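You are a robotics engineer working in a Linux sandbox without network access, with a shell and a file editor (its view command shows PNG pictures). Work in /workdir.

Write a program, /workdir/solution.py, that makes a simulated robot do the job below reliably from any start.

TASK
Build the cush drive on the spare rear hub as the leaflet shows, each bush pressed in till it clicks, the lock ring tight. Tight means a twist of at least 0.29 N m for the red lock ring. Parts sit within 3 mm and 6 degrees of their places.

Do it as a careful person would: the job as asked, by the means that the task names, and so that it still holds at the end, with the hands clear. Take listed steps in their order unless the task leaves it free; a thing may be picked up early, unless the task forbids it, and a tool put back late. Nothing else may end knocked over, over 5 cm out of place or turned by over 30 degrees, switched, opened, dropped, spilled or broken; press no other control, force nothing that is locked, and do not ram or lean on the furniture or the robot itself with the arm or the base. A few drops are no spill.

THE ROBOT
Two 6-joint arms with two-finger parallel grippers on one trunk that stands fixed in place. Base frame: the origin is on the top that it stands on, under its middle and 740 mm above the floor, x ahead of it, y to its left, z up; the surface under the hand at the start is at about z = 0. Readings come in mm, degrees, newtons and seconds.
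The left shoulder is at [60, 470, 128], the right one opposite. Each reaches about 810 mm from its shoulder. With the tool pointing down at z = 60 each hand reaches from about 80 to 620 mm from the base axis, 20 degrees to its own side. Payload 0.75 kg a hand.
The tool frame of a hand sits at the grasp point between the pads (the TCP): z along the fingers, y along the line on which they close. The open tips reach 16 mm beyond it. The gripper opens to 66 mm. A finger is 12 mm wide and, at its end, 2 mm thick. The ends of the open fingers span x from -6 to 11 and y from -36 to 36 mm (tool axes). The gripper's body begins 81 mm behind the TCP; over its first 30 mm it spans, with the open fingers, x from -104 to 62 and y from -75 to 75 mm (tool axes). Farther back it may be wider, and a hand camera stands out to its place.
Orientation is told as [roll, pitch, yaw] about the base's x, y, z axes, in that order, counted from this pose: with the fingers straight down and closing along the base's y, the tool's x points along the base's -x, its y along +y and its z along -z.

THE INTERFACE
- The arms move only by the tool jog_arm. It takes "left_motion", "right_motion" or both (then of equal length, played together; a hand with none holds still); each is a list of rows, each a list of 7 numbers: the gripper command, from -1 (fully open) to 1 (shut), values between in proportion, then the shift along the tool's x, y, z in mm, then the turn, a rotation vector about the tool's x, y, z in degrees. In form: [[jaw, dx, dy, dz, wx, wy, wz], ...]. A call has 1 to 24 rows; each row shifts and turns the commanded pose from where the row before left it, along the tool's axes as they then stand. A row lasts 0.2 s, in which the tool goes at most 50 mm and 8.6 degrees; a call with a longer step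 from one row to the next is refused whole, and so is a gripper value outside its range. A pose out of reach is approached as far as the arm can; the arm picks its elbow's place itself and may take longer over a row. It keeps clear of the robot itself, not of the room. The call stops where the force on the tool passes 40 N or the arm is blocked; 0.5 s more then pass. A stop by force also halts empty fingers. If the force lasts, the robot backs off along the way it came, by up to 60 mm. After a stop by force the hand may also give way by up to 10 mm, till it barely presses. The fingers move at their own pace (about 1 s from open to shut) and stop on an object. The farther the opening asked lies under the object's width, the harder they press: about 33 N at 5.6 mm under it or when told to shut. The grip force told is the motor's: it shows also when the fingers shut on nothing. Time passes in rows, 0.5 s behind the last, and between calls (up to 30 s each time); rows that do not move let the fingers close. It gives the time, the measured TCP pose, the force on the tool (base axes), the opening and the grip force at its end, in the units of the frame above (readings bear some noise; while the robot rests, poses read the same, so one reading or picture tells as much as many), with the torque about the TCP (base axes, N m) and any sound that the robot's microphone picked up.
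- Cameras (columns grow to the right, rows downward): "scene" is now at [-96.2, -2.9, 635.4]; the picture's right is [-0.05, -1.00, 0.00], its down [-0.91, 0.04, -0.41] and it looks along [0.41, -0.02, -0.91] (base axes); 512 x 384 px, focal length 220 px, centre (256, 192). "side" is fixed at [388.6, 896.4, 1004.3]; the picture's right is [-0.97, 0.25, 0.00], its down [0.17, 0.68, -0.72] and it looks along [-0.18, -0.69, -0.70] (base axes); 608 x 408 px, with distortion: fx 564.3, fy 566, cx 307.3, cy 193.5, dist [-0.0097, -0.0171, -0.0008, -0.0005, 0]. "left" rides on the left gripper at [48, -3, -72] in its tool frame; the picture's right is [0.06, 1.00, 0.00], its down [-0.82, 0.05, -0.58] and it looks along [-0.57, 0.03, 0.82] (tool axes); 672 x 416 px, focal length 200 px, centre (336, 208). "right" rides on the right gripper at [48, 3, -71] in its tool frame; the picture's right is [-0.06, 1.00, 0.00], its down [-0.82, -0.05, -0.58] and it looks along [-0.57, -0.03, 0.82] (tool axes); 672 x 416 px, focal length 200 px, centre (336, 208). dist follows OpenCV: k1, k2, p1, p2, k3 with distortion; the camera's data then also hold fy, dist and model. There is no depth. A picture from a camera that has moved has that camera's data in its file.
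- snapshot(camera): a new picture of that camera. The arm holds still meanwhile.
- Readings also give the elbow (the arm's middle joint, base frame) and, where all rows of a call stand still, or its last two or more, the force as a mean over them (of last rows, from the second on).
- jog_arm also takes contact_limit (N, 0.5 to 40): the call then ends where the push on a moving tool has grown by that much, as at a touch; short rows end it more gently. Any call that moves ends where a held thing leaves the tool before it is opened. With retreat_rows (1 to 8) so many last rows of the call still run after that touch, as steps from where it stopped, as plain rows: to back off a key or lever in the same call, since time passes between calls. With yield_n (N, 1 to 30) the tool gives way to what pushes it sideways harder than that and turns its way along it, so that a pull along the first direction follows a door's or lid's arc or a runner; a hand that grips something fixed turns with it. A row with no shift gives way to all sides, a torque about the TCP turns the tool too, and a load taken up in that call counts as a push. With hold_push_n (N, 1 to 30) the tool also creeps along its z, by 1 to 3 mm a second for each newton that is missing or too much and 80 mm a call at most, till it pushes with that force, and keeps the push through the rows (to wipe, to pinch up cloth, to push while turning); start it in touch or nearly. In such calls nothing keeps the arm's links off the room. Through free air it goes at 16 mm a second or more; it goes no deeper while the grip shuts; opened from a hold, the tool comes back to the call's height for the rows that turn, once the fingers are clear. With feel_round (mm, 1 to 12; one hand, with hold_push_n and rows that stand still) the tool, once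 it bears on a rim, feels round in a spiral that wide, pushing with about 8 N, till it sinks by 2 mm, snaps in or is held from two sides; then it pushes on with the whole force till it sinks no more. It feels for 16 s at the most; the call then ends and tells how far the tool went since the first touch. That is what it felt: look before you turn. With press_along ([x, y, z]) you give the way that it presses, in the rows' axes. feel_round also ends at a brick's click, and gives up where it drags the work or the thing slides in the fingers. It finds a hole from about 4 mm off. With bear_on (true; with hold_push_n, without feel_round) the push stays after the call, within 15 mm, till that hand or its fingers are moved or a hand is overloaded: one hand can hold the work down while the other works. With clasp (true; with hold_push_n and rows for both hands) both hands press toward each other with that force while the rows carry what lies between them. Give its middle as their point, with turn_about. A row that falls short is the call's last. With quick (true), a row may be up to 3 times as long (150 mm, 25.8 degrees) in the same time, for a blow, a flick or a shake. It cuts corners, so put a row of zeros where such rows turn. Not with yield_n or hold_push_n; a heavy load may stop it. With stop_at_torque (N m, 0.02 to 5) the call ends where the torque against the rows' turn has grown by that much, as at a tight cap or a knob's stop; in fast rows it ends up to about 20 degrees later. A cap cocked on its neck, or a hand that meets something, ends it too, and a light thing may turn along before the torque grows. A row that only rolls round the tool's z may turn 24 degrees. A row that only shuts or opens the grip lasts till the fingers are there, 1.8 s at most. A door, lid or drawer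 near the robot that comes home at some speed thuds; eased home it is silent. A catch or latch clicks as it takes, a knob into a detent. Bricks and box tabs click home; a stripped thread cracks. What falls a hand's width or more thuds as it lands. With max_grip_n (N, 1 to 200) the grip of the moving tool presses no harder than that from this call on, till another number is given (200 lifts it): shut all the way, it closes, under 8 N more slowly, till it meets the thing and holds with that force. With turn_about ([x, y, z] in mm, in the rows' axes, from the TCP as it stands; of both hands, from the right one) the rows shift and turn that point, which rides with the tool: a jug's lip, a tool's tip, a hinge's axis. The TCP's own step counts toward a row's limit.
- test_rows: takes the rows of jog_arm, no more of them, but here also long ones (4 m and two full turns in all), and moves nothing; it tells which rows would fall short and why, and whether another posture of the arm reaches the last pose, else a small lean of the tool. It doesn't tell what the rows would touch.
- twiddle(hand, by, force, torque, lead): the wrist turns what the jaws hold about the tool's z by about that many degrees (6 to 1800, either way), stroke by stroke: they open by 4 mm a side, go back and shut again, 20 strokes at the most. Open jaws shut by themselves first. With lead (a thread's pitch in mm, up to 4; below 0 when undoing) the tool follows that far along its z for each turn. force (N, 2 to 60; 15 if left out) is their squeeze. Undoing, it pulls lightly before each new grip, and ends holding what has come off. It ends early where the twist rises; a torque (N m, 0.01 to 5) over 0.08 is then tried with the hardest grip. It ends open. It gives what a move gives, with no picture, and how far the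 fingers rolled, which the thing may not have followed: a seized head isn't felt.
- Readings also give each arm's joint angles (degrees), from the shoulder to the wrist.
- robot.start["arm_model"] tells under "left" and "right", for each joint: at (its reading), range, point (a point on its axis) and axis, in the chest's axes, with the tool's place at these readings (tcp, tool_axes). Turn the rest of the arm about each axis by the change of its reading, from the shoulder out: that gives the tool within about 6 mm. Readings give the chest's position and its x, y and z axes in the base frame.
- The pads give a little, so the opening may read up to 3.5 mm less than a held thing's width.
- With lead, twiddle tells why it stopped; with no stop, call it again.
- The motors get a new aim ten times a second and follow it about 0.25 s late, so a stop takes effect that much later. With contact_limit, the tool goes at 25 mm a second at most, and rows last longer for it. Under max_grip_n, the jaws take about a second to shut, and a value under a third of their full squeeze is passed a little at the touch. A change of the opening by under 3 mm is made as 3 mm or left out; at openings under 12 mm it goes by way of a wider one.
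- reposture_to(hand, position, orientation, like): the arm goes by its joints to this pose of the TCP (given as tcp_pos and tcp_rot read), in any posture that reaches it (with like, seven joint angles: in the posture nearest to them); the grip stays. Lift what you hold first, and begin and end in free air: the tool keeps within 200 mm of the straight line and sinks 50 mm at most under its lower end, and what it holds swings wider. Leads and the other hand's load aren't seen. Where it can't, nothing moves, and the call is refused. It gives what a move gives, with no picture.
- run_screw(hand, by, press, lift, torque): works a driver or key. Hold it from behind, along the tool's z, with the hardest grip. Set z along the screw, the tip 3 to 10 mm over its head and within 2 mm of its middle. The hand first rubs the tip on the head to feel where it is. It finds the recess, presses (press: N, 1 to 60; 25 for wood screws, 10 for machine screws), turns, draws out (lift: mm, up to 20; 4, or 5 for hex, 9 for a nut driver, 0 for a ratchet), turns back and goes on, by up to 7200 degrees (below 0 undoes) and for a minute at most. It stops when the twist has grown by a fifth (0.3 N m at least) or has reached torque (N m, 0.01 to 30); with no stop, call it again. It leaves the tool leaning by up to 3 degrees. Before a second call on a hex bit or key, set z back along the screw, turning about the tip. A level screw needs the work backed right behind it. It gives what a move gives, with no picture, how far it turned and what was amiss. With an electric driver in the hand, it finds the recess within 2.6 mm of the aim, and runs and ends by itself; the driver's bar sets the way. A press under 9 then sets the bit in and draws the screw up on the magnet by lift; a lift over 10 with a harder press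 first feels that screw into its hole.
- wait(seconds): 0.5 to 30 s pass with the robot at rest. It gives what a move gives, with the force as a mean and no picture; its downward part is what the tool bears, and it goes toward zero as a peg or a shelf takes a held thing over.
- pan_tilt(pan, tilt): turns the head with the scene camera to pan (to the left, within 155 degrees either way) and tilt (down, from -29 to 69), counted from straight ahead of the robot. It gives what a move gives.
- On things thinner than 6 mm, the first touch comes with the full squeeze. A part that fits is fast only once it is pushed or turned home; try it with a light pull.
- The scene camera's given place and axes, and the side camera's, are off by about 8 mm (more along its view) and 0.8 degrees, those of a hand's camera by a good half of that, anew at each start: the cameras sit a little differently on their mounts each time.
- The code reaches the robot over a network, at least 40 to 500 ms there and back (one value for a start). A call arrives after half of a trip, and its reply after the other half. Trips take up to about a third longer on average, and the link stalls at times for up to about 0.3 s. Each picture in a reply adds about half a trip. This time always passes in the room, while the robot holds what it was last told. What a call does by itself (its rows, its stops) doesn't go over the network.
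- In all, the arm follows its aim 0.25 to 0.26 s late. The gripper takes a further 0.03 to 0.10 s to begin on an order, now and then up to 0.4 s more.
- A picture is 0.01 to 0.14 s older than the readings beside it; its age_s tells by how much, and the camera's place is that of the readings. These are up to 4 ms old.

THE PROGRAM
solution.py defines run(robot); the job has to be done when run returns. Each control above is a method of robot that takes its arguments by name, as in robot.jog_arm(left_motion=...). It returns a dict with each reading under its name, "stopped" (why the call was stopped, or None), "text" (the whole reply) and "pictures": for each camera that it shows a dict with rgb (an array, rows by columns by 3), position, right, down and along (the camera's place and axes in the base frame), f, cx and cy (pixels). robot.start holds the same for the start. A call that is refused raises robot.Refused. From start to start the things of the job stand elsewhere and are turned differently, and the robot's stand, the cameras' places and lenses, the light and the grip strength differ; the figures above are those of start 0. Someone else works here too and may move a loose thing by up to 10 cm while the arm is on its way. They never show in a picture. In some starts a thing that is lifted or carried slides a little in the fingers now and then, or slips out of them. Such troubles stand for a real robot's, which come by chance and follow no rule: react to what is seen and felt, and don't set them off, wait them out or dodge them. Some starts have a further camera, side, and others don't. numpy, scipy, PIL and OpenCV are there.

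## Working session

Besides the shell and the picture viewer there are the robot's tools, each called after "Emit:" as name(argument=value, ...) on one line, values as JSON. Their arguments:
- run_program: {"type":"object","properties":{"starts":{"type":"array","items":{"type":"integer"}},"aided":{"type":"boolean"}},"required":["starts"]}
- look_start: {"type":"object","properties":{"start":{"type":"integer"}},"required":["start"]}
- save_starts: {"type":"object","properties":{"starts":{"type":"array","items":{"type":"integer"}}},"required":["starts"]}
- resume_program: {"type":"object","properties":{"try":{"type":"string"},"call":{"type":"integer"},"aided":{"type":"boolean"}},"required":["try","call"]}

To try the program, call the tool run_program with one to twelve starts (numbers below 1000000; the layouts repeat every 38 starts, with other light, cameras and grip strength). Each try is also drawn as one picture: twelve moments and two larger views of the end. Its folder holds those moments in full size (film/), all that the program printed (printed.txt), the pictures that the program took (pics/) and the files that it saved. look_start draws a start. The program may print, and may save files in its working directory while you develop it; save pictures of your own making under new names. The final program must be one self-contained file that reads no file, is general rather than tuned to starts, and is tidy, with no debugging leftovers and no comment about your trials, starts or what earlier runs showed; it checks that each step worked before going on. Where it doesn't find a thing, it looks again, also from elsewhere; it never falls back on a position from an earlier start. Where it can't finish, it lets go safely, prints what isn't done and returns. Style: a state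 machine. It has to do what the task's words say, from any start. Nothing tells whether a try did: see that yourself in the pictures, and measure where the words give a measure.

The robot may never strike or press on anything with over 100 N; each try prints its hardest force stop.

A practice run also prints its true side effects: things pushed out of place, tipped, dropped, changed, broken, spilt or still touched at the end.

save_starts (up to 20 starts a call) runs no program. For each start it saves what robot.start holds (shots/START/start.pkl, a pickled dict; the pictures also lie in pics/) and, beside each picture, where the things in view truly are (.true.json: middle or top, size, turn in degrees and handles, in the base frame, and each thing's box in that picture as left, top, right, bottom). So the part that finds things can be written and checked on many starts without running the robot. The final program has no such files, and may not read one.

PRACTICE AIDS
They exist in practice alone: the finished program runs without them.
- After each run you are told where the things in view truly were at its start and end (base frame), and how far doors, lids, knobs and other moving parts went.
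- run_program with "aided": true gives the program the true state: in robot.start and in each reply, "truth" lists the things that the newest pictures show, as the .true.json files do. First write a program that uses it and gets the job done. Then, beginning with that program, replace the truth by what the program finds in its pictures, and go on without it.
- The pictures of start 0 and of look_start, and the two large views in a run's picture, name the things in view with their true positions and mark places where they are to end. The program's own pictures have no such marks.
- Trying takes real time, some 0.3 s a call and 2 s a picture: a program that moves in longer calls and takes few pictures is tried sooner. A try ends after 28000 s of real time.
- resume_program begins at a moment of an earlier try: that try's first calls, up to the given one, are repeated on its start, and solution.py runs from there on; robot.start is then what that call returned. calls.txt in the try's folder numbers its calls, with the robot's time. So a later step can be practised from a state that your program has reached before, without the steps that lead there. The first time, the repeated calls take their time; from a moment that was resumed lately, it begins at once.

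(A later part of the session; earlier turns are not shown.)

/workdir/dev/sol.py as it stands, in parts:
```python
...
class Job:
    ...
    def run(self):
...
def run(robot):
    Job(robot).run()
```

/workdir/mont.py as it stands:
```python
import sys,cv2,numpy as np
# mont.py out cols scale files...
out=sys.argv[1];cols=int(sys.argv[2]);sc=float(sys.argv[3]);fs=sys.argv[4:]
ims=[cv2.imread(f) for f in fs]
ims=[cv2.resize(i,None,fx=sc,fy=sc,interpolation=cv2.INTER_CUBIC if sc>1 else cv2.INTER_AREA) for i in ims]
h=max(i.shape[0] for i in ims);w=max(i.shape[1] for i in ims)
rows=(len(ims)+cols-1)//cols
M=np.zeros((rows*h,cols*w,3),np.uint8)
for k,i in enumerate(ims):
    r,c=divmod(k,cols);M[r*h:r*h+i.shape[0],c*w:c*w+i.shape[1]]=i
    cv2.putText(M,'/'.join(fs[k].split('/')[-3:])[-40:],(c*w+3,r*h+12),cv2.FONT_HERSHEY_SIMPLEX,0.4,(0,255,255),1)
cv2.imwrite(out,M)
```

Emit:
run_program(starts=[176,177,178,179,180,181,182,183,184,185,186,187])

```text
start 176: the program ran to its end; ended at 658 s after 536 calls; force stops 0; side effects: none; picture: runs/066_start176/film.png
truly, at the start (base frame, mm): blue inner spacer middle [323.0, 353.0, 6.0], turned 27.0 degrees; five-pin drive flange middle [379.0, 153.0, 24.0], turned 116.0 degrees; quick-change sprocket middle [354.0, -251.0, 23.0], turned -90.0 degrees; black axle collar middle [440.0, -24.0, 10.0], turned 146.0 degrees; orange cush bush middle [158.0, 11.0, 14.0], turned 116.0 degrees; orange cush bush middle [230.0, 144.0, 14.0], turned 137.0 degrees; orange cush bush middle [66.0, 111.0, 14.0], turned 143.0 degrees; orange cush bush middle [94.0, 51.0, 14.0], turned -37.0 degrees; orange cush bush middle [110.0, 164.0, 14.0], turned 68.0 degrees; red lock ring middle [94.0, -73.0,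 7.0], turned -46.0 degrees; black sprocket rest middle [354.0, -251.0, 10.0], turned -100.0 degrees; cush drive leaflet middle [613.0, 71.0, 133.0], turned -93.0 degrees
truly, at the end (base frame, mm): blue inner spacer middle [261.0, -5.0, 84.0], turned 50.0 degrees; five-pin drive flange middle [263.0, 0.0, 97.0], turned -23.0 degrees; quick-change sprocket middle [261.0, -4.0, 101.0], turned -167.0 degrees; black axle collar middle [261.0, -5.0, 130.0], turned -174.0 degrees; orange cush bush middle [307.0, -8.0, 76.0], turned 146.0 degrees; orange cush bush middle [278.0, 38.0, 76.0], turned 108.0 degrees; orange cush bush middle [222.0, -29.0, 76.0], turned -91.0 degrees; orange cush bush middle [272.0, -49.0, 76.0], turned -22.0 degrees; orange cush bush middle [226.0, 25.0, 76.0], turned 102.0 degrees; red lock ring middle [261.0, -4.0, 111.0], turned 5.0 degrees; steel drip pan middle [422.0, -497.0, 10.0], turned -94.0 degrees; black sprocket rest middle [354.0, -251.0, 10.0], turned -100.0 degrees; awning hub grease tin middle [477.0, -506.0, 34.0], turned -94.0 degrees; steel drip pan middle [489.0, 461.0, 10.0], turned -94.0 degrees; awning contact spray can middle [597.0, -509.0, 107.0], turned -94.0 degrees; awning chain lube can middle [663.0, 449.0, 107.0], turned -94.0 degrees
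The cush drive is built.

start 177: the program ran to its end; ended at 829 s after 587 calls; force stops 0; side effects: none; picture: runs/066_start177/film.png
truly, at the start (base frame, mm): blue inner spacer middle [392.0, -35.0, 6.0], turned 69.0 degrees; five-pin drive flange middle [365.0, 198.0, 24.0], turned -96.0 degrees; quick-change sprocket middle [338.0, -204.0, 23.0], turned -82.0 degrees; black axle collar middle [182.0, -136.0, 10.0], turned -58.0 degrees; orange cush bush middle [85.0, 66.0, 14.0], turned -128.0 degrees; orange cush bush middle [252.0, 191.0, 14.0], turned 131.0 degrees; orange cush bush middle [306.0, 320.0, 14.0], turned -156.0 degrees; orange cush bush middle [46.0, 146.0, 14.0], turned -36.0 degrees; orange cush bush middle [105.0, 206.0, 14.0], turned 44.0 degrees; red lock ring middle [16.0, -110.0, 7.0], turned 163.0 degrees; black sprocket rest middle [338.0, -204.0, 10.0], turned -92.0 degrees; cush drive leaflet middle [592.0, -37.0, 133.0], turned -91.0 degrees; steel drip pan middle [438.0, 463.0, 10.0], turned -91.0 degrees
truly, at the end (base frame, mm): blue inner spacer middle [232.0, -13.0, 84.0], turned 95.0 degrees; five-pin drive flange middle [228.0, -16.0, 97.0], turned 124.0 degrees; quick-change sprocket middle [233.0, -13.0, 101.0], turned -20.0 degrees; black axle collar middle [232.0, -13.0, 130.0], turned -57.0 degrees; orange cush bush middle [245.0, -57.0, 76.0], turned -111.0 degrees; orange cush bush middle [194.0, -39.0, 76.0], turned -169.0 degrees; orange cush bush middle [195.0, 15.0, 76.0], turned -173.0 degrees; orange cush bush middle [278.0, -14.0, 76.0], turned -129.0 degrees; orange cush bush middle [247.0, 30.0, 76.0], turned 18.0 degrees; red lock ring middle [232.0, -13.0, 111.0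], turned -87.0 degrees; steel drip pan middle [417.0, -497.0, 10.0], turned -91.0 degrees; awning hub grease tin middle [471.0, -503.0, 34.0], turned -91.0 degrees; steel drip pan middle [438.0, 463.0, 10.0], turned -91.0 degrees; black sprocket rest middle [338.0, -203.0, 10.0], turned -92.0 degrees; awning contact spray can middle [592.0, -501.0, 107.0], turned -91.0 degrees; awning chain lube can middle [613.0, 459.0, 107.0], turned -91.0 degrees
The cush drive is built.

start 178: the program ran to its end; ended at 825 s after 553 calls; force stops 0; side effects: none; picture: runs/066_start178/film.png
truly, at the start (base frame, mm): blue inner spacer middle [157.0, 99.0, 6.0], turned -3.0 degrees; five-pin drive flange middle [356.0, 245.0, 24.0], turned 96.0 degrees; quick-change sprocket middle [397.0, -159.0, 23.0], turned -77.0 degrees; black axle collar middle [107.0, -60.0, 10.0], turned -56.0 degrees; orange cush bush middle [248.0, 275.0, 14.0], turned 66.0 degrees; orange cush bush middle [406.0, 118.0, 14.0], turned 11.0 degrees; orange cush bush middle [175.0, 170.0, 14.0], turned 91.0 degrees; orange cush bush middle [357.0, 373.0, 14.0], turned 63.0 degrees; orange cush bush middle [156.0, 226.0, 14.0], turned 178.0 degrees; red lock ring middle [486.0, 83.0, 7.0], turned -169.0 degrees; steel drip pan middle [422.0, 549.0, 10.0], turned -84.0 degrees; steel drip pan middle [527.0, -405.0, 10.0], turned -84.0 degrees; awning hub grease tin middle [582.0, -404.0, 34.0], turned -84.0 degrees; awning chain lube can middle [596.0, 568.0, 107.0], turned -84.0 degrees
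truly, at the end (base frame, mm): blue inner spacer middle [281.0, 51.0, 84.0], turned 27.0 degrees; five-pin drive flange middle [277.0, 53.0, 97.0], turned 60.0 degrees; quick-change sprocket middle [281.0, 51.0, 101.0], turned 132.0 degrees; black axle collar middle [281.0, 51.0, 130.0], turned -47.0 degrees; orange cush bush middle [290.0, 96.0, 76.0], turned 26.0 degrees; orange cush bush middle [300.0, 9.0, 76.0], turned 2.0 degrees; orange cush bush middle [247.0, 20.0, 76.0], turned -176.0 degrees; orange cush bush middle [241.0, 74.0, 76.0], turned 24.0 degrees; orange cush bush middle [326.0, 56.0, 76.0], turned 92.0 degrees; red lock ring middle [281.0, 51.0, 111.0], turned -24.0 degrees; steel drip pan middle [422.0, 549.0, 10.0], turned -84.0 degrees; steel drip pan middle [527.0, -405.0, 10.0], turned -84.0 degrees; awning chain lube can middle [596.0, 568.0, 107.0], turned -84.0 degrees; black sprocket rest middle [397.0, -158.0, 10.0], turned -87.0 degrees; awning hub grease tin middle [582.0, -404.0, 34.0], turned -84.0 degrees
The cush drive is built.

start 179: the program ran to its end; ended at 746 s after 572 calls; force stops 0; side effects: none; picture: runs/066_start179/film.png
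truly, at the start (base frame, mm): blue inner spacer middle [147.0, 330.0, 6.0], turned 75.0 degrees; five-pin drive flange middle [312.0, 235.0, 24.0], turned 179.0 degrees; quick-change sprocket middle [400.0, -237.0, 23.0], turned -70.0 degrees; black axle collar middle [42.0, -189.0, 10.0], turned -129.0 degrees; orange cush bush middle [186.0, 263.0, 14.0], turned 116.0 degrees; orange cush bush middle [423.0, 76.0, 14.0], turned 163.0 degrees; orange cush bush middle [149.0, 91.0, 14.0], turned 84.0 degrees; orange cush bush middle [231.0, -135.0, 14.0], turned -80.0 degrees; orange cush bush middle [450.0, -31.0, 14.0], turned -73.0 degrees; red lock ring middle [414.0, -110.0, 7.0], turned 41.0 degrees; cush drive leaflet middle [618.0, 112.0, 133.0], turned -87.0 degrees; steel drip pan middle [528.0, -448.0, 10.0], turned -84.0 degrees; black sprocket rest middle [400.0, -237.0, 10.0], turned -80.0 degrees; awning hub grease tin middle [583.0, -447.0, 34.0], turned -84.0 degrees; steel drip pan middle [430.0, 507.0, 10.0], turned -84.0 degrees
truly, at the end (base frame, mm): blue inner spacer middle [285.0, 9.0, 84.0], turned 81.0 degrees; five-pin drive flange middle [287.0, 6.0, 97.0], turned -156.0 degrees; quick-change sprocket middle [285.0, 9.0, 101.0], turned -157.0 degrees; black axle collar middle [285.0, 10.0, 130.0], turned 73.0 degrees; orange cush bush middle [245.0, 33.0, 76.0], turned 130.0 degrees; orange cush bush middle [331.0, 15.0, 76.0], turned 47.0 degrees; orange cush bush middle [295.0, 55.0, 76.0], turned 70.0 degrees; orange cush bush middle [251.0, -21.0, 76.0], turned -101.0 degrees; orange cush bush middle [304.0, -32.0, 76.0], turned -42.0 degrees; red lock ring middle [285.0, 10.0, 111.0], turned -19.0 degrees; steel drip pan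 middle [430.0, 507.0, 10.0], turned -84.0 degrees; black sprocket rest middle [400.0, -237.0, 10.0], turned -80.0 degrees; steel drip pan middle [528.0, -448.0, 10.0], turned -84.0 degrees; awning hub grease tin middle [583.0, -447.0, 34.0], turned -84.0 degrees; awning chain lube can middle [605.0, 525.0, 107.0], turned -84.0 degrees; awning contact spray can middle [702.0, -430.0, 107.0], turned -84.0 degrees
The cush drive is built.

start 180: the program ran to its end; ended at 740 s after 511 calls; force stops 0; side effects: none; picture: runs/066_start180/film.png
truly, at the start (base frame, mm): blue inner spacer middle [432.0, 18.0, 6.0], turned 177.0 degrees; five-pin drive flange middle [374.0, 230.0, 24.0], turned 82.0 degrees; quick-change sprocket middle [371.0, -268.0, 23.0], turned -72.0 degrees; black axle collar middle [24.0, -164.0, 10.0], turned -54.0 degrees; orange cush bush middle [174.0, 324.0, 14.0], turned 32.0 degrees; orange cush bush middle [446.0, 80.0, 14.0], turned -31.0 degrees; orange cush bush middle [364.0, 69.0, 14.0], turned 100.0 degrees; orange cush bush middle [83.0, -98.0, 14.0], turned -80.0 degrees; orange cush bush middle [412.0, -65.0, 14.0], turned 64.0 degrees; red lock ring middle [210.0, -325.0, 7.0], turned 60.0 degrees; black sprocket rest middle [371.0, -268.0, 10.0], turned -82.0 degrees; cush drive leaflet middle [633.0, 12.0, 133.0], turned -91.0 degrees
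truly, at the end (base frame, mm): blue inner spacer middle [286.0, -30.0, 84.0], turned -171.0 degrees; five-pin drive flange middle [282.0, -28.0, 97.0], turned 51.0 degrees; quick-change sprocket middle [286.0, -30.0, 101.0], turned -21.0 degrees; black axle collar middle [286.0, -30.0, 130.0], turned -39.0 degrees; orange cush bush middle [250.0, -2.0, 76.0], turned 58.0 degrees; orange cush bush middle [302.0, 13.0, 76.0], turned -74.0 degrees; orange cush bush middle [332.0, -32.0, 76.0], turned 52.0 degrees; orange cush bush middle [247.0, -56.0, 76.0], turned -112.0 degrees; orange cush bush middle [298.0, -75.0, 76.0], turned 141.0 degrees; red lock ring middle [286.0, -30.0, 111.0], turned 65.0 degrees; black sprocket rest middle [371.0, -268.0, 10.0], turned -82.0 degrees; steel drip pan middle [461.0, -518.0, 10.0], turned -92.0 degrees; steel drip pan middle [500.0, 441.0, 10.0], turned -92.0 degrees; awning hub grease tin middle [515.0, -525.0, 34.0], turned -92.0 degrees; awning contact spray can middle [635.0, -525.0, 107.0], turned -92.0 degrees; awning chain lube can middle [675.0, 434.0, 107.0], turned -92.0 degrees
The cush drive is built.

start 181: the program ran to its end; ended at 913 s after 539 calls; force stops 0; side effects: none; picture: runs/066_start181/film.png
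truly, at the start (base frame, mm): blue inner spacer middle [150.0, 166.0, 6.0], turned 22.0 degrees; five-pin drive flange middle [426.0, 240.0, 24.0], turned 88.0 degrees; quick-change sprocket middle [358.0, -326.0, 23.0], turned -93.0 degrees; black axle collar middle [201.0, -281.0, 10.0], turned 100.0 degrees; orange cush bush middle [348.0, 142.0, 14.0], turned 112.0 degrees; orange cush bush middle [237.0, 119.0, 14.0], turned 154.0 degrees; orange cush bush middle [293.0, 275.0, 14.0], turned -18.0 degrees; orange cush bush middle [38.0, 248.0, 14.0], turned -25.0 degrees; orange cush bush middle [133.0, 50.0, 14.0], turned 69.0 degrees; red lock ring middle [172.0, -178.0, 7.0], turned 141.0 degrees; cush drive leaflet middle [614.0, -104.0, 133.0], turned -97.0 degrees; black sprocket rest middle [358.0, -326.0, 10.0], turned -103.0 degrees; steel drip pan middle [514.0, 421.0, 10.0], turned -96.0 degrees
truly, at the end (base frame, mm): blue inner spacer middle [268.0, -35.0, 84.0], turned 21.0 degrees; five-pin drive flange middle [265.0, -33.0, 97.0], turned 47.0 degrees; quick-change sprocket middle [268.0, -36.0, 101.0], turned -25.0 degrees; black axle collar middle [269.0, -35.0, 130.0], turned 98.0 degrees; orange cush bush middle [228.0, -58.0, 76.0], turned 154.0 degrees; orange cush bush middle [278.0, -81.0, 76.0], turned 152.0 degrees; orange cush bush middle [234.0, -5.0, 76.0], turned -37.0 degrees; orange cush bush middle [287.0, 6.0, 76.0], turned -34.0 degrees; orange cush bush middle [314.0, -40.0, 76.0], turned 152.0 degrees; red lock ring middle [268.0, -36.0, 111.0], turned 130.0 degrees; black sprocket rest middle [358.0, -326.0, 10.0], turned -104.0 degrees; steel drip pan middle [411.0, -534.0, 10.0], turned -96.0 degrees; awning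 hub grease tin middle [465.0, -545.0, 34.0], turned -96.0 degrees; steel drip pan middle [514.0, 421.0, 10.0], turned -96.0 degrees; awning contact spray can middle [585.0, -552.0, 107.0], turned -96.0 degrees; awning chain lube can middle [688.0, 402.0, 107.0], turned -96.0 degrees
The cush drive is built.

start 182: the program ran to its end; ended at 771 s after 525 calls; force stops 0; side effects: none; picture: runs/066_start182/film.png
truly, at the start (base frame, mm): blue inner spacer middle [68.0, 160.0, 6.0], turned 95.0 degrees; five-pin drive flange middle [439.0, 319.0, 24.0], turned -54.0 degrees; quick-change sprocket middle [339.0, -250.0, 23.0], turned -99.0 degrees; black axle collar middle [157.0, -102.0, 10.0], turned -115.0 degrees; orange cush bush middle [152.0, 131.0, 14.0], turned -145.0 degrees; orange cush bush middle [96.0, -55.0, 14.0], turned 72.0 degrees; orange cush bush middle [250.0, 286.0, 14.0], turned 169.0 degrees; orange cush bush middle [95.0, -118.0, 14.0], turned -165.0 degrees; orange cush bush middle [266.0, 363.0, 14.0], turned 3.0 degrees; red lock ring middle [335.0, -119.0, 7.0], turned 63.0 degrees; black sprocket rest middle [339.0, -250.0, 10.0], turned -109.0 degrees; steel drip pan middle [515.0, -456.0, 10.0], turned -85.0 degrees; awning hub grease tin middle [571.0, -456.0, 34.0], turned -85.0 degrees; steel drip pan middle [427.0, 499.0, 10.0], turned -85.0 degrees; awning chain lube can middle [601.0, 516.0, 107.0], turned -85.0 degrees; awning contact spray can middle [690.0, -440.0, 107.0], turned -85.0 degrees
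truly, at the end (base frame, mm): blue inner spacer middle [277.0, 4.0, 84.0], turned 84.0 degrees; five-pin drive flange middle [278.0, 8.0, 97.0], turned -13.0 degrees; quick-change sprocket middle [277.0, 3.0, 101.0], turned 131.0 degrees; black axle collar middle [277.0, 3.0, 130.0], turned -109.0 degrees; orange cush bush middle [242.0, -27.0, 76.0], turned -26.0 degrees; orange cush bush middle [323.0, 8.0, 76.0], turned -4.0 degrees; orange cush bush middle [287.0, 48.0, 76.0], turned 117.0 degrees; orange cush bush middle [295.0, -39.0, 76.0], turned -156.0 degrees; orange cush bush middle [237.0, 27.0, 76.0], turned -19.0 degrees; red lock ring middle [277.0, 3.0, 111.0], turned 15.0 degrees; steel drip pan middle [427.0, 499.0, 10.0], turned -85.0 degrees; black sprocket rest middle [339.0, -250.0, 10.0], turned -109.0 degrees; steel drip pan middle [515.0, -456.0, 10.0], turned -85.0 degrees; awning chain lube can middle [601.0, 516.0, 107.0], turned -85.0 degrees; awning hub grease tin middle [571.0, -456.0, 34.0], turned -85.0 degrees; awning contact spray can middle [690.0, -440.0, 107.0], turned -85.0 degrees
The cush drive is built.

start 183: the program ran to its end; ended at 758 s after 635 calls; force stops 0; side effects: none; picture: runs/066_start183/film.png
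truly, at the start (base frame, mm): blue inner spacer middle [481.0, 263.0, 6.0], turned -97.0 degrees; five-pin drive flange middle [403.0, 154.0, 24.0], turned -168.0 degrees; quick-change sprocket middle [329.0, -241.0, 23.0], turned -88.0 degrees; black axle collar middle [147.0, -61.0, 10.0], turned 73.0 degrees; orange cush bush middle [294.0, 130.0, 14.0], turned -51.0 degrees; orange cush bush middle [266.0, 186.0, 14.0], turned -58.0 degrees; orange cush bush middle [395.0, 49.0, 14.0], turned 61.0 degrees; orange cush bush middle [154.0, 46.0, 14.0], turned 14.0 degrees; orange cush bush middle [106.0, 174.0, 14.0], turned 147.0 degrees; red lock ring middle [453.0, -25.0, 7.0], turned 75.0 degrees; black sprocket rest middle [329.0, -241.0, 10.0], turned -98.0 degrees; steel drip pan middle [452.0, 429.0, 10.0], turned -86.0 degrees; cush drive leaflet middle [635.0, -48.0, 133.0], turned -82.0 degrees
truly, at the end (base frame, mm): blue inner spacer middle [290.0, -63.0, 84.0], turned -137.0 degrees; five-pin drive flange middle [291.0, -67.0, 97.0], turned -159.0 degrees; quick-change sprocket middle [290.0, -63.0, 101.0], turned -87.0 degrees; black axle collar middle [290.0, -63.0, 130.0], turned 132.0 degrees; orange cush bush middle [254.0, -92.0, 76.0], turned -60.0 degrees; orange cush bush middle [251.0, -38.0, 76.0], turned -44.0 degrees; orange cush bush middle [307.0, -106.0, 76.0], turned -91.0 degrees; orange cush bush middle [336.0, -60.0, 76.0], turned 102.0 degrees; orange cush bush middle [301.0, -18.0, 76.0], turned 119.0 degrees; red lock ring middle [290.0, -63.0, 111.0], turned 71.0 degrees; steel drip pan middle [452.0, 429.0, 10.0], turned -86.0 degrees; black sprocket rest middle [329.0, -241.0, 10.0], turned -98.0 degrees; steel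 drip pan middle [517.0, -528.0, 10.0], turned -86.0 degrees; awning chain lube can middle [626.0, 441.0, 107.0], turned -86.0 degrees; awning hub grease tin middle [572.0, -530.0, 34.0], turned -86.0 degrees; awning contact spray can middle [692.0, -516.0, 107.0], turned -86.0 degrees
The cush drive is built.

start 184: the program ran to its end; ended at 697 s after 526 calls; force stops 0; side effects: none; picture: runs/066_start184/film.png
truly, at the start (base frame, mm): blue inner spacer middle [263.0, 95.0, 6.0], turned 156.0 degrees; five-pin drive flange middle [384.0, 103.0, 24.0], turned 49.0 degrees; quick-change sprocket middle [374.0, -232.0, 23.0], turned -61.0 degrees; black axle collar middle [184.0, -260.0, 10.0], turned 56.0 degrees; orange cush bush middle [254.0, 156.0, 14.0], turned -8.0 degrees; orange cush bush middle [443.0, -47.0, 14.0], turned 44.0 degrees; orange cush bush middle [127.0, 163.0, 14.0], turned -6.0 degrees; orange cush bush middle [93.0, -40.0, 14.0], turned -41.0 degrees; orange cush bush middle [132.0, -113.0, 14.0], turned 82.0 degrees; red lock ring middle [139.0, -185.0, 7.0], turned 86.0 degrees; black sprocket rest middle [374.0, -232.0, 10.0], turned -71.0 degrees; cush drive leaflet middle [620.0, -106.0, 133.0], turned -85.0 degrees
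truly, at the end (base frame, mm): blue inner spacer middle [271.0, -71.0, 84.0], turned 177.0 degrees; five-pin drive flange middle [273.0, -66.0, 97.0], turned -15.0 degrees; quick-change sprocket middle [272.0, -70.0, 101.0], turned -15.0 degrees; black axle collar middle [271.0, -71.0, 130.0], turned 42.0 degrees; orange cush bush middle [233.0, -46.0, 76.0], turned 16.0 degrees; orange cush bush middle [289.0, -113.0, 76.0], turned 69.0 degrees; orange cush bush middle [283.0, -26.0, 76.0], turned -22.0 degrees; orange cush bush middle [318.0, -68.0, 76.0], turned 102.0 degrees; orange cush bush middle [237.0, -100.0, 76.0], turned 44.0 degrees; red lock ring middle [272.0, -71.0, 111.0], turned 77.0 degrees; steel drip pan middle [433.0, 422.0, 10.0], turned -86.0 degrees; black sprocket rest middle [374.0, -232.0, 10.0], turned -71.0 degrees; steel drip pan middle [500.0, -536.0, 10.0], turned -86.0 degrees; awning chain lube can middle [608.0, 434.0, 107.0], turned -86.0 degrees; awning hub grease tin middle [555.0, -537.0, 34.0], turned -86.0 degrees; awning contact spray can middle [674.0, -524.0, 107.0], turned -86.0 degrees
The cush drive is built.

start 185: the program ran to its end; ended at 678 s after 506 calls; force stops 0; side effects: none; picture: runs/066_start185/film.png
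truly, at the start (base frame, mm): blue inner spacer middle [346.0, 131.0, 6.0], turned -107.0 degrees; five-pin drive flange middle [196.0, 246.0, 24.0], turned 176.0 degrees; quick-change sprocket middle [328.0, -197.0, 23.0], turned -94.0 degrees; black axle collar middle [170.0, -211.0, 10.0], turned 74.0 degrees; orange cush bush middle [469.0, 59.0, 14.0], turned -152.0 degrees; orange cush bush middle [194.0, 152.0, 14.0], turned -31.0 degrees; orange cush bush middle [476.0, 225.0, 14.0], turned -108.0 degrees; orange cush bush middle [494.0, -2.0, 14.0], turned 166.0 degrees; orange cush bush middle [181.0, 341.0, 14.0], turned 9.0 degrees; red lock ring middle [144.0, -113.0, 7.0], turned -25.0 degrees; black sprocket rest middle [328.0, -197.0, 10.0], turned -104.0 degrees; cush drive leaflet middle [637.0, 6.0, 133.0], turned -92.0 degrees
truly, at the end (base frame, mm): blue inner spacer middle [288.0, -4.0, 84.0], turned 63.0 degrees; five-pin drive flange middle [289.0, -8.0, 97.0], turned -166.0 degrees; quick-change sprocket middle [288.0, -4.0, 101.0], turned -166.0 degrees; black axle collar middle [288.0, -5.0, 130.0], turned 72.0 degrees; orange cush bush middle [334.0, -7.0, 76.0], turned 110.0 degrees; orange cush bush middle [249.0, -29.0, 76.0], turned 61.0 degrees; orange cush bush middle [304.0, 39.0, 76.0], turned -122.0 degrees; orange cush bush middle [299.0, -49.0, 76.0], turned 170.0 degrees; orange cush bush middle [252.0, 25.0, 76.0], turned 28.0 degrees; red lock ring middle [288.0, -4.0, 111.0], turned -156.0 degrees; steel drip pan middle [455.0, -494.0, 10.0], turned -93.0 degrees; awning hub grease tin middle [510.0, -502.0, 34.0], turned -93.0 degrees; black sprocket rest middle [328.0, -197.0, 10.0], turned -104.0 degrees;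 steel drip pan middle [509.0, 464.0, 10.0], turned -93.0 degrees; awning contact spray can middle [630.0, -504.0, 107.0], turned -93.0 degrees; awning chain lube can middle [684.0, 454.0, 107.0], turned -93.0 degrees
The cush drive is built.

start 186: the program ran to its end; ended at 735 s after 578 calls; force stops 0; side effects: none; picture: runs/066_start186/film.png
truly, at the start (base frame, mm): blue inner spacer middle [399.0, -86.0, 6.0], turned -169.0 degrees; five-pin drive flange middle [423.0, 97.0, 24.0], turned 111.0 degrees; quick-change sprocket middle [352.0, -346.0, 23.0], turned -77.0 degrees; black axle collar middle [164.0, -58.0, 10.0], turned -179.0 degrees; orange cush bush middle [202.0, 226.0, 14.0], turned 152.0 degrees; orange cush bush middle [274.0, 62.0, 14.0], turned 164.0 degrees; orange cush bush middle [96.0, -69.0, 14.0], turned -48.0 degrees; orange cush bush middle [127.0, -163.0, 14.0], turned -42.0 degrees; orange cush bush middle [197.0, 103.0, 14.0], turned -93.0 degrees; red lock ring middle [148.0, -281.0, 7.0], turned -4.0 degrees; black sprocket rest middle [352.0, -346.0, 10.0], turned -87.0 degrees; cush drive leaflet middle [623.0, -74.0, 133.0], turned -91.0 degrees
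truly, at the end (base frame, mm): blue inner spacer middle [287.0, -90.0, 84.0], turned 97.0 degrees; five-pin drive flange middle [283.0, -87.0, 97.0], turned 53.0 degrees; quick-change sprocket middle [287.0, -90.0, 101.0], turned -19.0 degrees; black axle collar middle [287.0, -90.0, 130.0], turned -22.0 degrees; orange cush bush middle [250.0, -63.0, 76.0], turned 139.0 degrees; orange cush bush middle [301.0, -46.0, 76.0], turned 19.0 degrees; orange cush bush middle [333.0, -90.0, 76.0], turned 8.0 degrees; orange cush bush middle [249.0, -117.0, 76.0], turned -62.0 degrees; orange cush bush middle [301.0, -134.0, 76.0], turned -82.0 degrees; red lock ring middle [287.0, -90.0, 111.0], turned -44.0 degrees; black sprocket rest middle [352.0, -346.0, 10.0], turned -87.0 degrees; steel drip pan middle [486.0, 388.0, 10.0], turned -91.0 degrees; steel drip pan middle [477.0, -572.0, 10.0], turned -91.0 degrees; awning hub grease tin middle [532.0, -577.0, 34.0], turned -91.0 degrees; awning chain lube can middle [661.0, 386.0, 107.0], turned -91.0 degrees; awning contact spray can middle [652.0, -574.0, 107.0], turned -91.0 degrees
The cush drive is built.

start 187: the program ran to its end; ended at 866 s after 549 calls; force stops 0; side effects: none; picture: runs/066_start187/film.png
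truly, at the start (base frame, mm): blue inner spacer middle [202.0, 213.0, 6.0], turned 32.0 degrees; five-pin drive flange middle [326.0, 259.0, 24.0], turned -53.0 degrees; quick-change sprocket middle [364.0, -252.0, 23.0], turned -87.0 degrees; black axle collar middle [218.0, -320.0, 10.0], turned 126.0 degrees; orange cush bush middle [75.0, 127.0, 14.0], turned 71.0 degrees; orange cush bush middle [116.0, 274.0, 14.0], turned 78.0 degrees; orange cush bush middle [270.0, 142.0, 14.0], turned 97.0 degrees; orange cush bush middle [90.0, 4.0, 14.0], turned -49.0 degrees; orange cush bush middle [444.0, 24.0, 14.0], turned 95.0 degrees; red lock ring middle [202.0, -185.0, 7.0], turned 41.0 degrees; black sprocket rest middle [364.0, -252.0, 10.0], turned -97.0 degrees; cush drive leaflet middle [587.0, 43.0, 133.0], turned -87.0 degrees; steel drip pan middle [409.0, 483.0, 10.0], turned -86.0 degrees
truly, at the end (base frame, mm): blue inner spacer middle [249.0, -9.0, 84.0], turned 81.0 degrees; five-pin drive flange middle [245.0, -7.0, 97.0], turned 57.0 degrees; quick-change sprocket middle [249.0, -9.0, 101.0], turned 57.0 degrees; black axle collar middle [249.0, -9.0, 130.0], turned 142.0 degrees; orange cush bush middle [295.0, -6.0, 76.0], turned -2.0 degrees; orange cush bush middle [210.0, 15.0, 76.0], turned 111.0 degrees; orange cush bush middle [260.0, 35.0, 76.0], turned 69.0 degrees; orange cush bush middle [266.0, -52.0, 76.0], turned 18.0 degrees; orange cush bush middle [214.0, -39.0, 76.0], turned -16.0 degrees; red lock ring middle [249.0, -9.0, 111.0], turned 171.0 degrees; steel drip pan middle [409.0, 483.0, 10.0], turned -86.0 degrees; black sprocket rest middle [364.0, -252.0, 10.0], turned -97.0 degrees; steel drip pan middle [478.0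, -474.0, 10.0], turned -86.0 degrees; awning hub grease tin middle [533.0, -475.0, 34.0], turned -86.0 degrees; awning chain lube can middle [584.0, 496.0, 107.0], turned -86.0 degrees; awning contact spray can middle [652.0, -462.0, 107.0], turned -86.0 degrees
The cush drive is built.
```

Emit:
run_program(starts=[188,189])

```text
start 188: the program ran to its end; ended at 757 s after 612 calls; force stops 1, the hardest at 40 N; side effects: none; picture: runs/067_start188/film.png
truly, at the start (base frame, mm): blue inner spacer middle [430.0, -48.0, 6.0], turned -82.0 degrees; five-pin drive flange middle [448.0, 163.0, 24.0], turned -21.0 degrees; quick-change sprocket middle [358.0, -261.0, 23.0], turned -105.0 degrees; black axle collar middle [186.0, -179.0, 10.0], turned 46.0 degrees; orange cush bush middle [247.0, 194.0, 14.0], turned 9.0 degrees; orange cush bush middle [423.0, 300.0, 14.0], turned 99.0 degrees; orange cush bush middle [179.0, 261.0, 14.0], turned -110.0 degrees; orange cush bush middle [298.0, 285.0, 14.0], turned 178.0 degrees; orange cush bush middle [428.0, 21.0, 14.0], turned 77.0 degrees; red lock ring middle [444.0, -124.0, 7.0], turned 162.0 degrees; black sprocket rest middle [358.0, -261.0, 10.0], turned -115.0 degrees; cush drive leaflet middle [615.0, -82.0, 133.0], turned -96.0 degrees
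truly, at the end (base frame, mm): blue inner spacer middle [280.0, -26.0, 84.0], turned -46.0 degrees; five-pin drive flange middle [282.0, -22.0, 97.0], turned -25.0 degrees; quick-change sprocket middle [280.0, -26.0, 101.0], turned -25.0 degrees; black axle collar middle [280.0, -26.0, 130.0], turned 44.0 degrees; orange cush bush middle [326.0, -31.0, 76.0], turned -122.0 degrees; orange cush bush middle [246.0, 5.0, 76.0], turned 70.0 degrees; orange cush bush middle [299.0, 16.0, 76.0], turned -151.0 degrees; orange cush bush middle [240.0, -49.0, 76.0], turned -129.0 degrees; orange cush bush middle [289.0, -71.0, 76.0], turned 79.0 degrees; red lock ring middle [280.0, -26.0, 111.0], turned 105.0 degrees; black sprocket rest middle [358.0, -261.0, 10.0], turned -115.0 degrees; steel drip pan middle [423.0, -524.0, 10.0], turned -96.0 degrees; awning hub grease tin middle [477.0, -535.0, 34.0], turned -96.0 degrees; steel drip pan middle [525.0, 431.0, 10.0], turned -96.0 degrees; awning contact spray can middle [597.0, -542.0, 107.0], turned -96.0 degrees; awning chain lube can middle [699.0, 412.0, 107.0], turned -96.0 degrees
The cush drive is built.

start 189: the program ran to its end; ended at 795 s after 538 calls; force stops 0; side effects: none; picture: runs/067_start189/film.png
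truly, at the start (base frame, mm): blue inner spacer middle [222.0, 124.0, 6.0], turned 159.0 degrees; five-pin drive flange middle [505.0, 130.0, 24.0], turned 103.0 degrees; quick-change sprocket middle [339.0, -284.0, 23.0], turned -85.0 degrees; black axle collar middle [84.0, -263.0, 10.0], turned 169.0 degrees; orange cush bush middle [148.0, -143.0, 14.0], turned 86.0 degrees; orange cush bush middle [427.0, -89.0, 14.0], turned -123.0 degrees; orange cush bush middle [94.0, 47.0, 14.0], turned 39.0 degrees; orange cush bush middle [439.0, 16.0, 14.0], turned 100.0 degrees; orange cush bush middle [190.0, 204.0, 14.0], turned -93.0 degrees; red lock ring middle [139.0, -24.0, 7.0], turned 12.0 degrees; black sprocket rest middle [339.0, -284.0, 10.0], turned -95.0 degrees; cush drive leaflet middle [627.0, -189.0, 133.0], turned -91.0 degrees
truly, at the end (base frame, mm): blue inner spacer middle [276.0, -83.0, 84.0], turned 157.0 degrees; five-pin drive flange middle [272.0, -81.0, 97.0], turned 55.0 degrees; quick-change sprocket middle [275.0, -83.0, 101.0], turned -89.0 degrees; black axle collar middle [275.0, -83.0, 130.0], turned 162.0 degrees; orange cush bush middle [239.0, -111.0, 76.0], turned 60.0 degrees; orange cush bush middle [291.0, -127.0, 76.0], turned -49.0 degrees; orange cush bush middle [322.0, -82.0, 76.0], turned 146.0 degrees; orange cush bush middle [289.0, -39.0, 76.0], turned 76.0 degrees; orange cush bush middle [238.0, -57.0, 76.0], turned -89.0 degrees; red lock ring middle [276.0, -83.0, 111.0], turned 79.0 degrees; black sprocket rest middle [339.0, -284.0, 10.0], turned -95.0 degrees; steel drip pan middle [460.0, 401.0, 10.0], turned -89.0 degrees; steel drip pan middle [481.0, -559.0, 10.0], turned -89.0 degrees; awning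 hub grease tin middle [536.0, -563.0, 34.0], turned -89.0 degrees; awning chain lube can middle [635.0, 405.0, 107.0], turned -89.0 degrees; awning contact spray can middle [656.0, -555.0, 107.0], turned -89.0 degrees
The cush drive is built.
```

```bash
cd /workdir; for d in runs/065_* runs/066_* runs/067_*; do s=$(ls $d/pics | grep scene.png | tail -n +3 | tr '\n' ' '); [ -n "$s" ] && echo "$d: $s"; done
```

```text
runs/065_start173: 427_scene.png 701_scene.png 
runs/065_start175: 495_scene.png 
runs/066_start179: 499_scene.png 
runs/066_start183: 541_scene.png 
runs/066_start184: 384_scene.png 
runs/066_start186: 495_scene.png 586_scene.png 
```

```bash
cd /workdir && cat > /tmp/nb.py <<'E'
import sys,os,subprocess
ev=[("065_start173","427"),("065_start173","701"),("065_start175","495"),("066_start179","499"),("066_start183","541"),("066_start184","384"),("066_start186","495"),("066_start186","586")]
for n,part in enumerate((ev[:4],ev[4:])):
    fs=[]
    for r,k in part:
        d=f"runs/{r}/pics"; L=sorted(f for f in os.listdir(d) if f.endswith(".png")); i=L.index(k+"_scene.png")
        fs+=[f"{d}/{L[j]}" for j in (i-2,i-1,i,i+1)]
    subprocess.run(["python3","mont.py",f"/tmp/ev{n}.png","4","0.6"]+fs)
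E
python3 /tmp/nb.py
```

```text
(no output)
```

View /tmp/ev0.png

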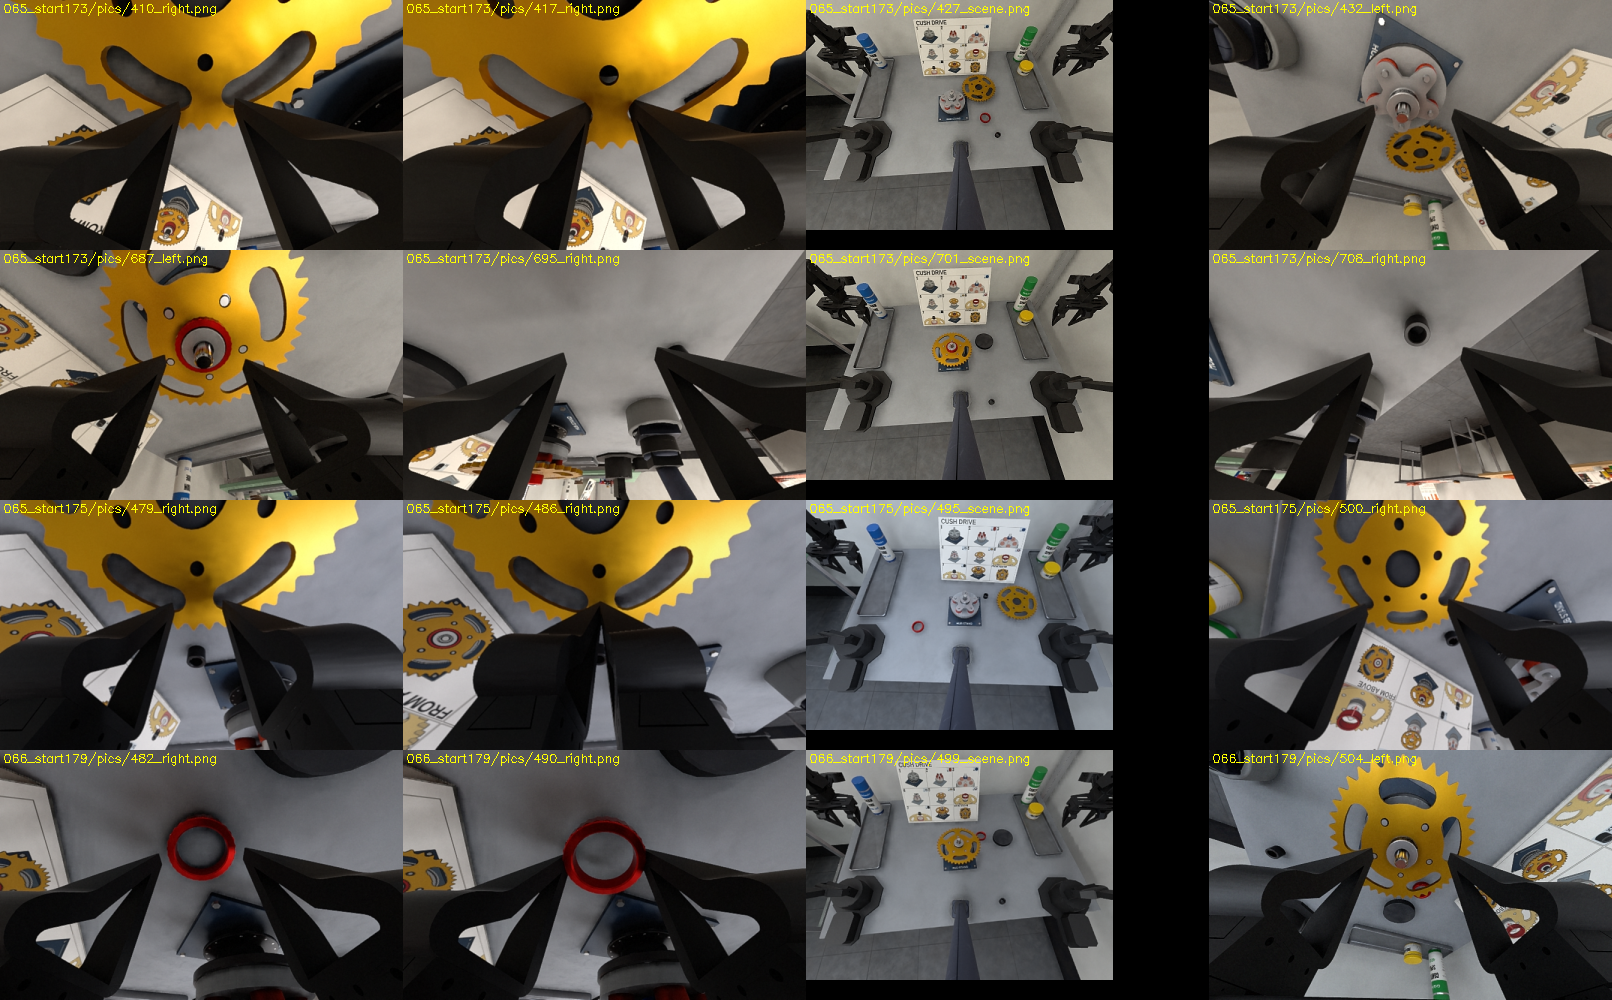

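View /tmp/ev1.png

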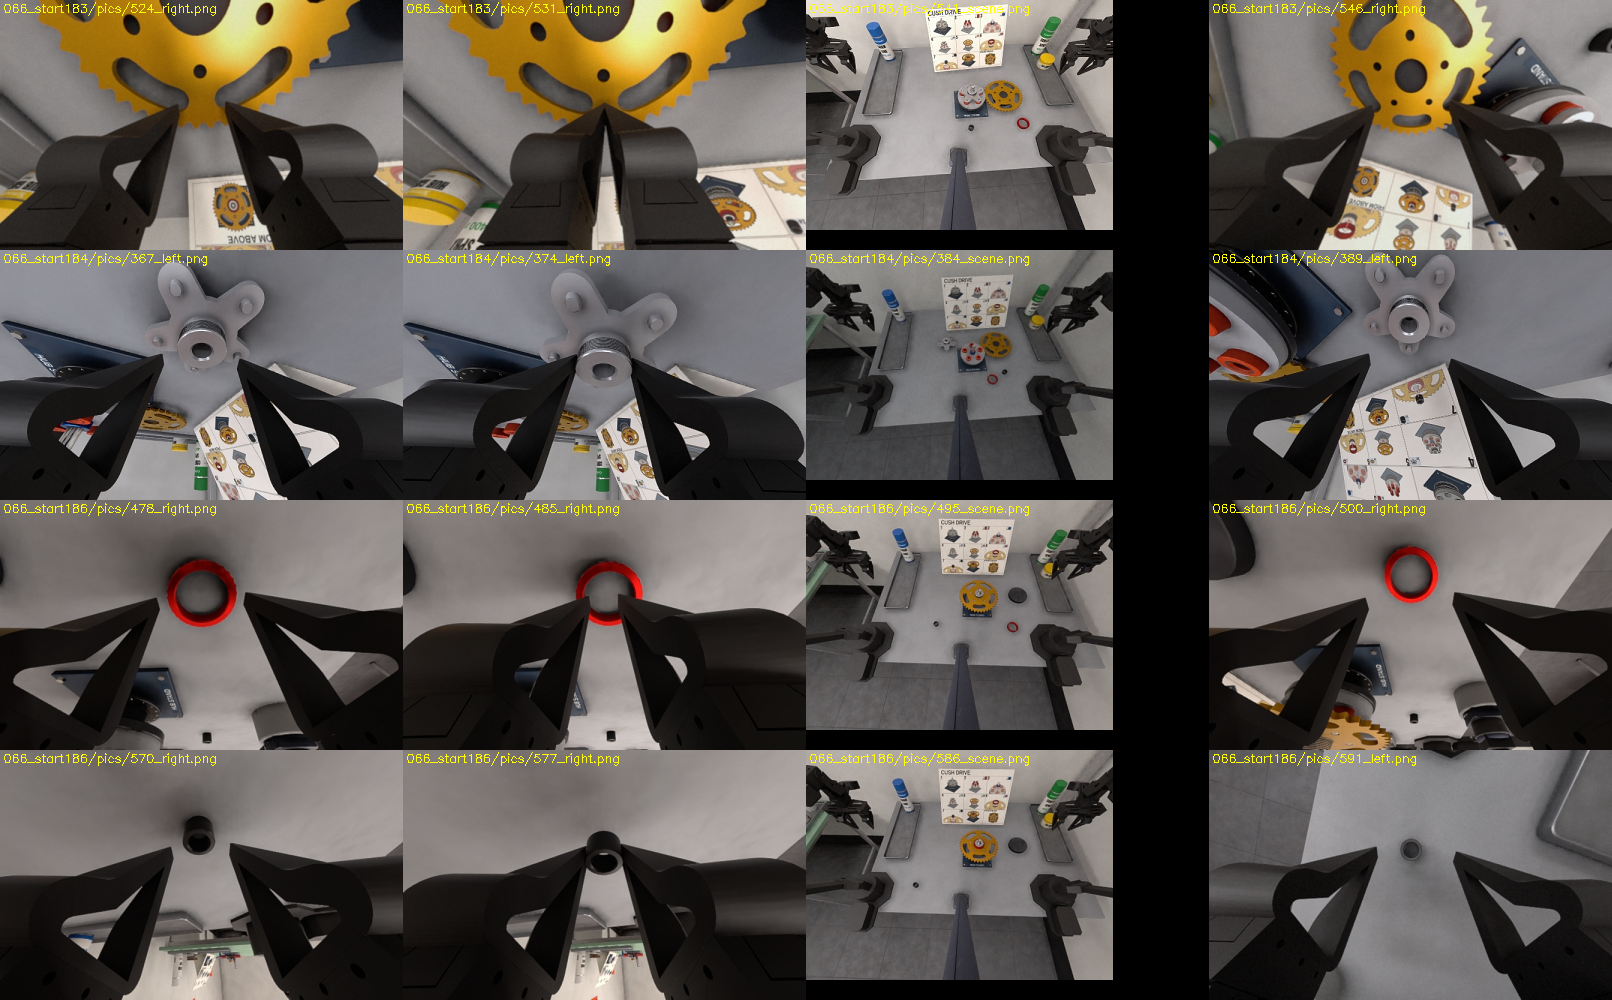

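View /workdir/runs/067_start188/film.png

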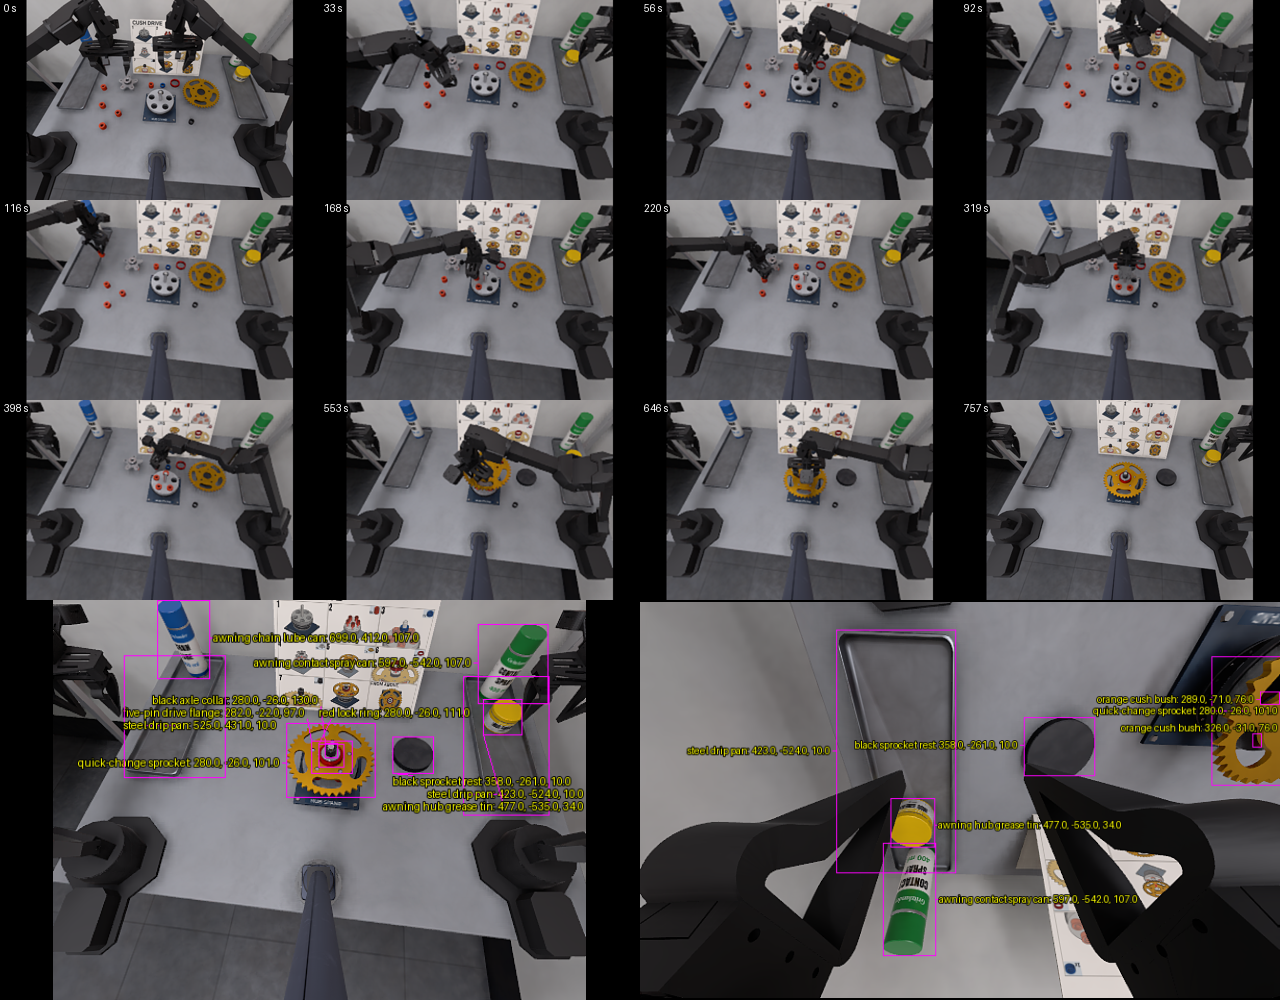

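```bash
cd /workdir && cmp solution.py runs/067_start189/solution.py && echo same-as-run; wc -l solution.py; grep -n -i -E "DBG|LOG\(|open\(|pickle|truth|imwrite|imread|np\.load|TODO|start [0-9]|trial" solution.py; grep -n "^import\|^from" solution.py; grep -n "#" solution.py | head -40; sed -n 1,20p solution.py
```

```text
same-as-run
1918 solution.py
14:import contextlib
15:import copy
16:import math
18:import cv2
19:import numpy as np
20:from scipy.spatial.transform import Rotation
23:# ---------------------------------------------------------------- geometry
123:# ---------------------------------------------------------------- arm kinematics
187:# ---------------------------------------------------------------- pictures
405:# ---------------------------------------------------------------- the hub
472:# ---------------------------------------------------------------- the parts
473:# A part's frame lies in the middle of its underside, z up. Edges point out of the material.
732:# ---------------------------------------------------------------- the robot
769:    # Corrections: base shift (3) and tilt (2), joint offsets (6), camera shift (3) and turn (3).
837:    # -- moving
999:# ---------------------------------------------------------------- keeping clear
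1036:    # In the axes of the hub's stand: the cans, and as (x, y, half length, half width, top) its plate and the pans.
1170:    frame = raised(part.frame, max(0.0, -part.bottom))  # It cannot lie below the bench, wherever it is seen.
1205:# ---------------------------------------------------------------- finding the loose parts
1303:# ---------------------------------------------------------------- the job
1359:    # -- what the states share
1488:    # -- getting to know the bench
1566:    # -- taking a part
1706:    # -- putting it on
1883:    # -- troubles, and the end
"""Builds the cush drive on the spare rear hub.

The parts go on in the leaflet's order: five bushes, spacer, flange, sprocket, lock ring, collar.
Lengths are in mm, angles in degrees, and poses are 4 x 4 matrices. The states of `Job`:

    at first       find_hub, calibrate
    for each part  choose, locate, grasp, lift, carry, and then
      a bush       enter_pocket, press_in, inspect, press_home
      the others   lower, inspect, and for the lock ring tighten
    in trouble     search, examine, make_room, withdraw, press_level, take_back, set_down, recover, back_off
    at last        finish or give_up
"""

import contextlib
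import copy
import math

import cv2
import numpy as np
from scipy.spatial.transform import Rotation
```

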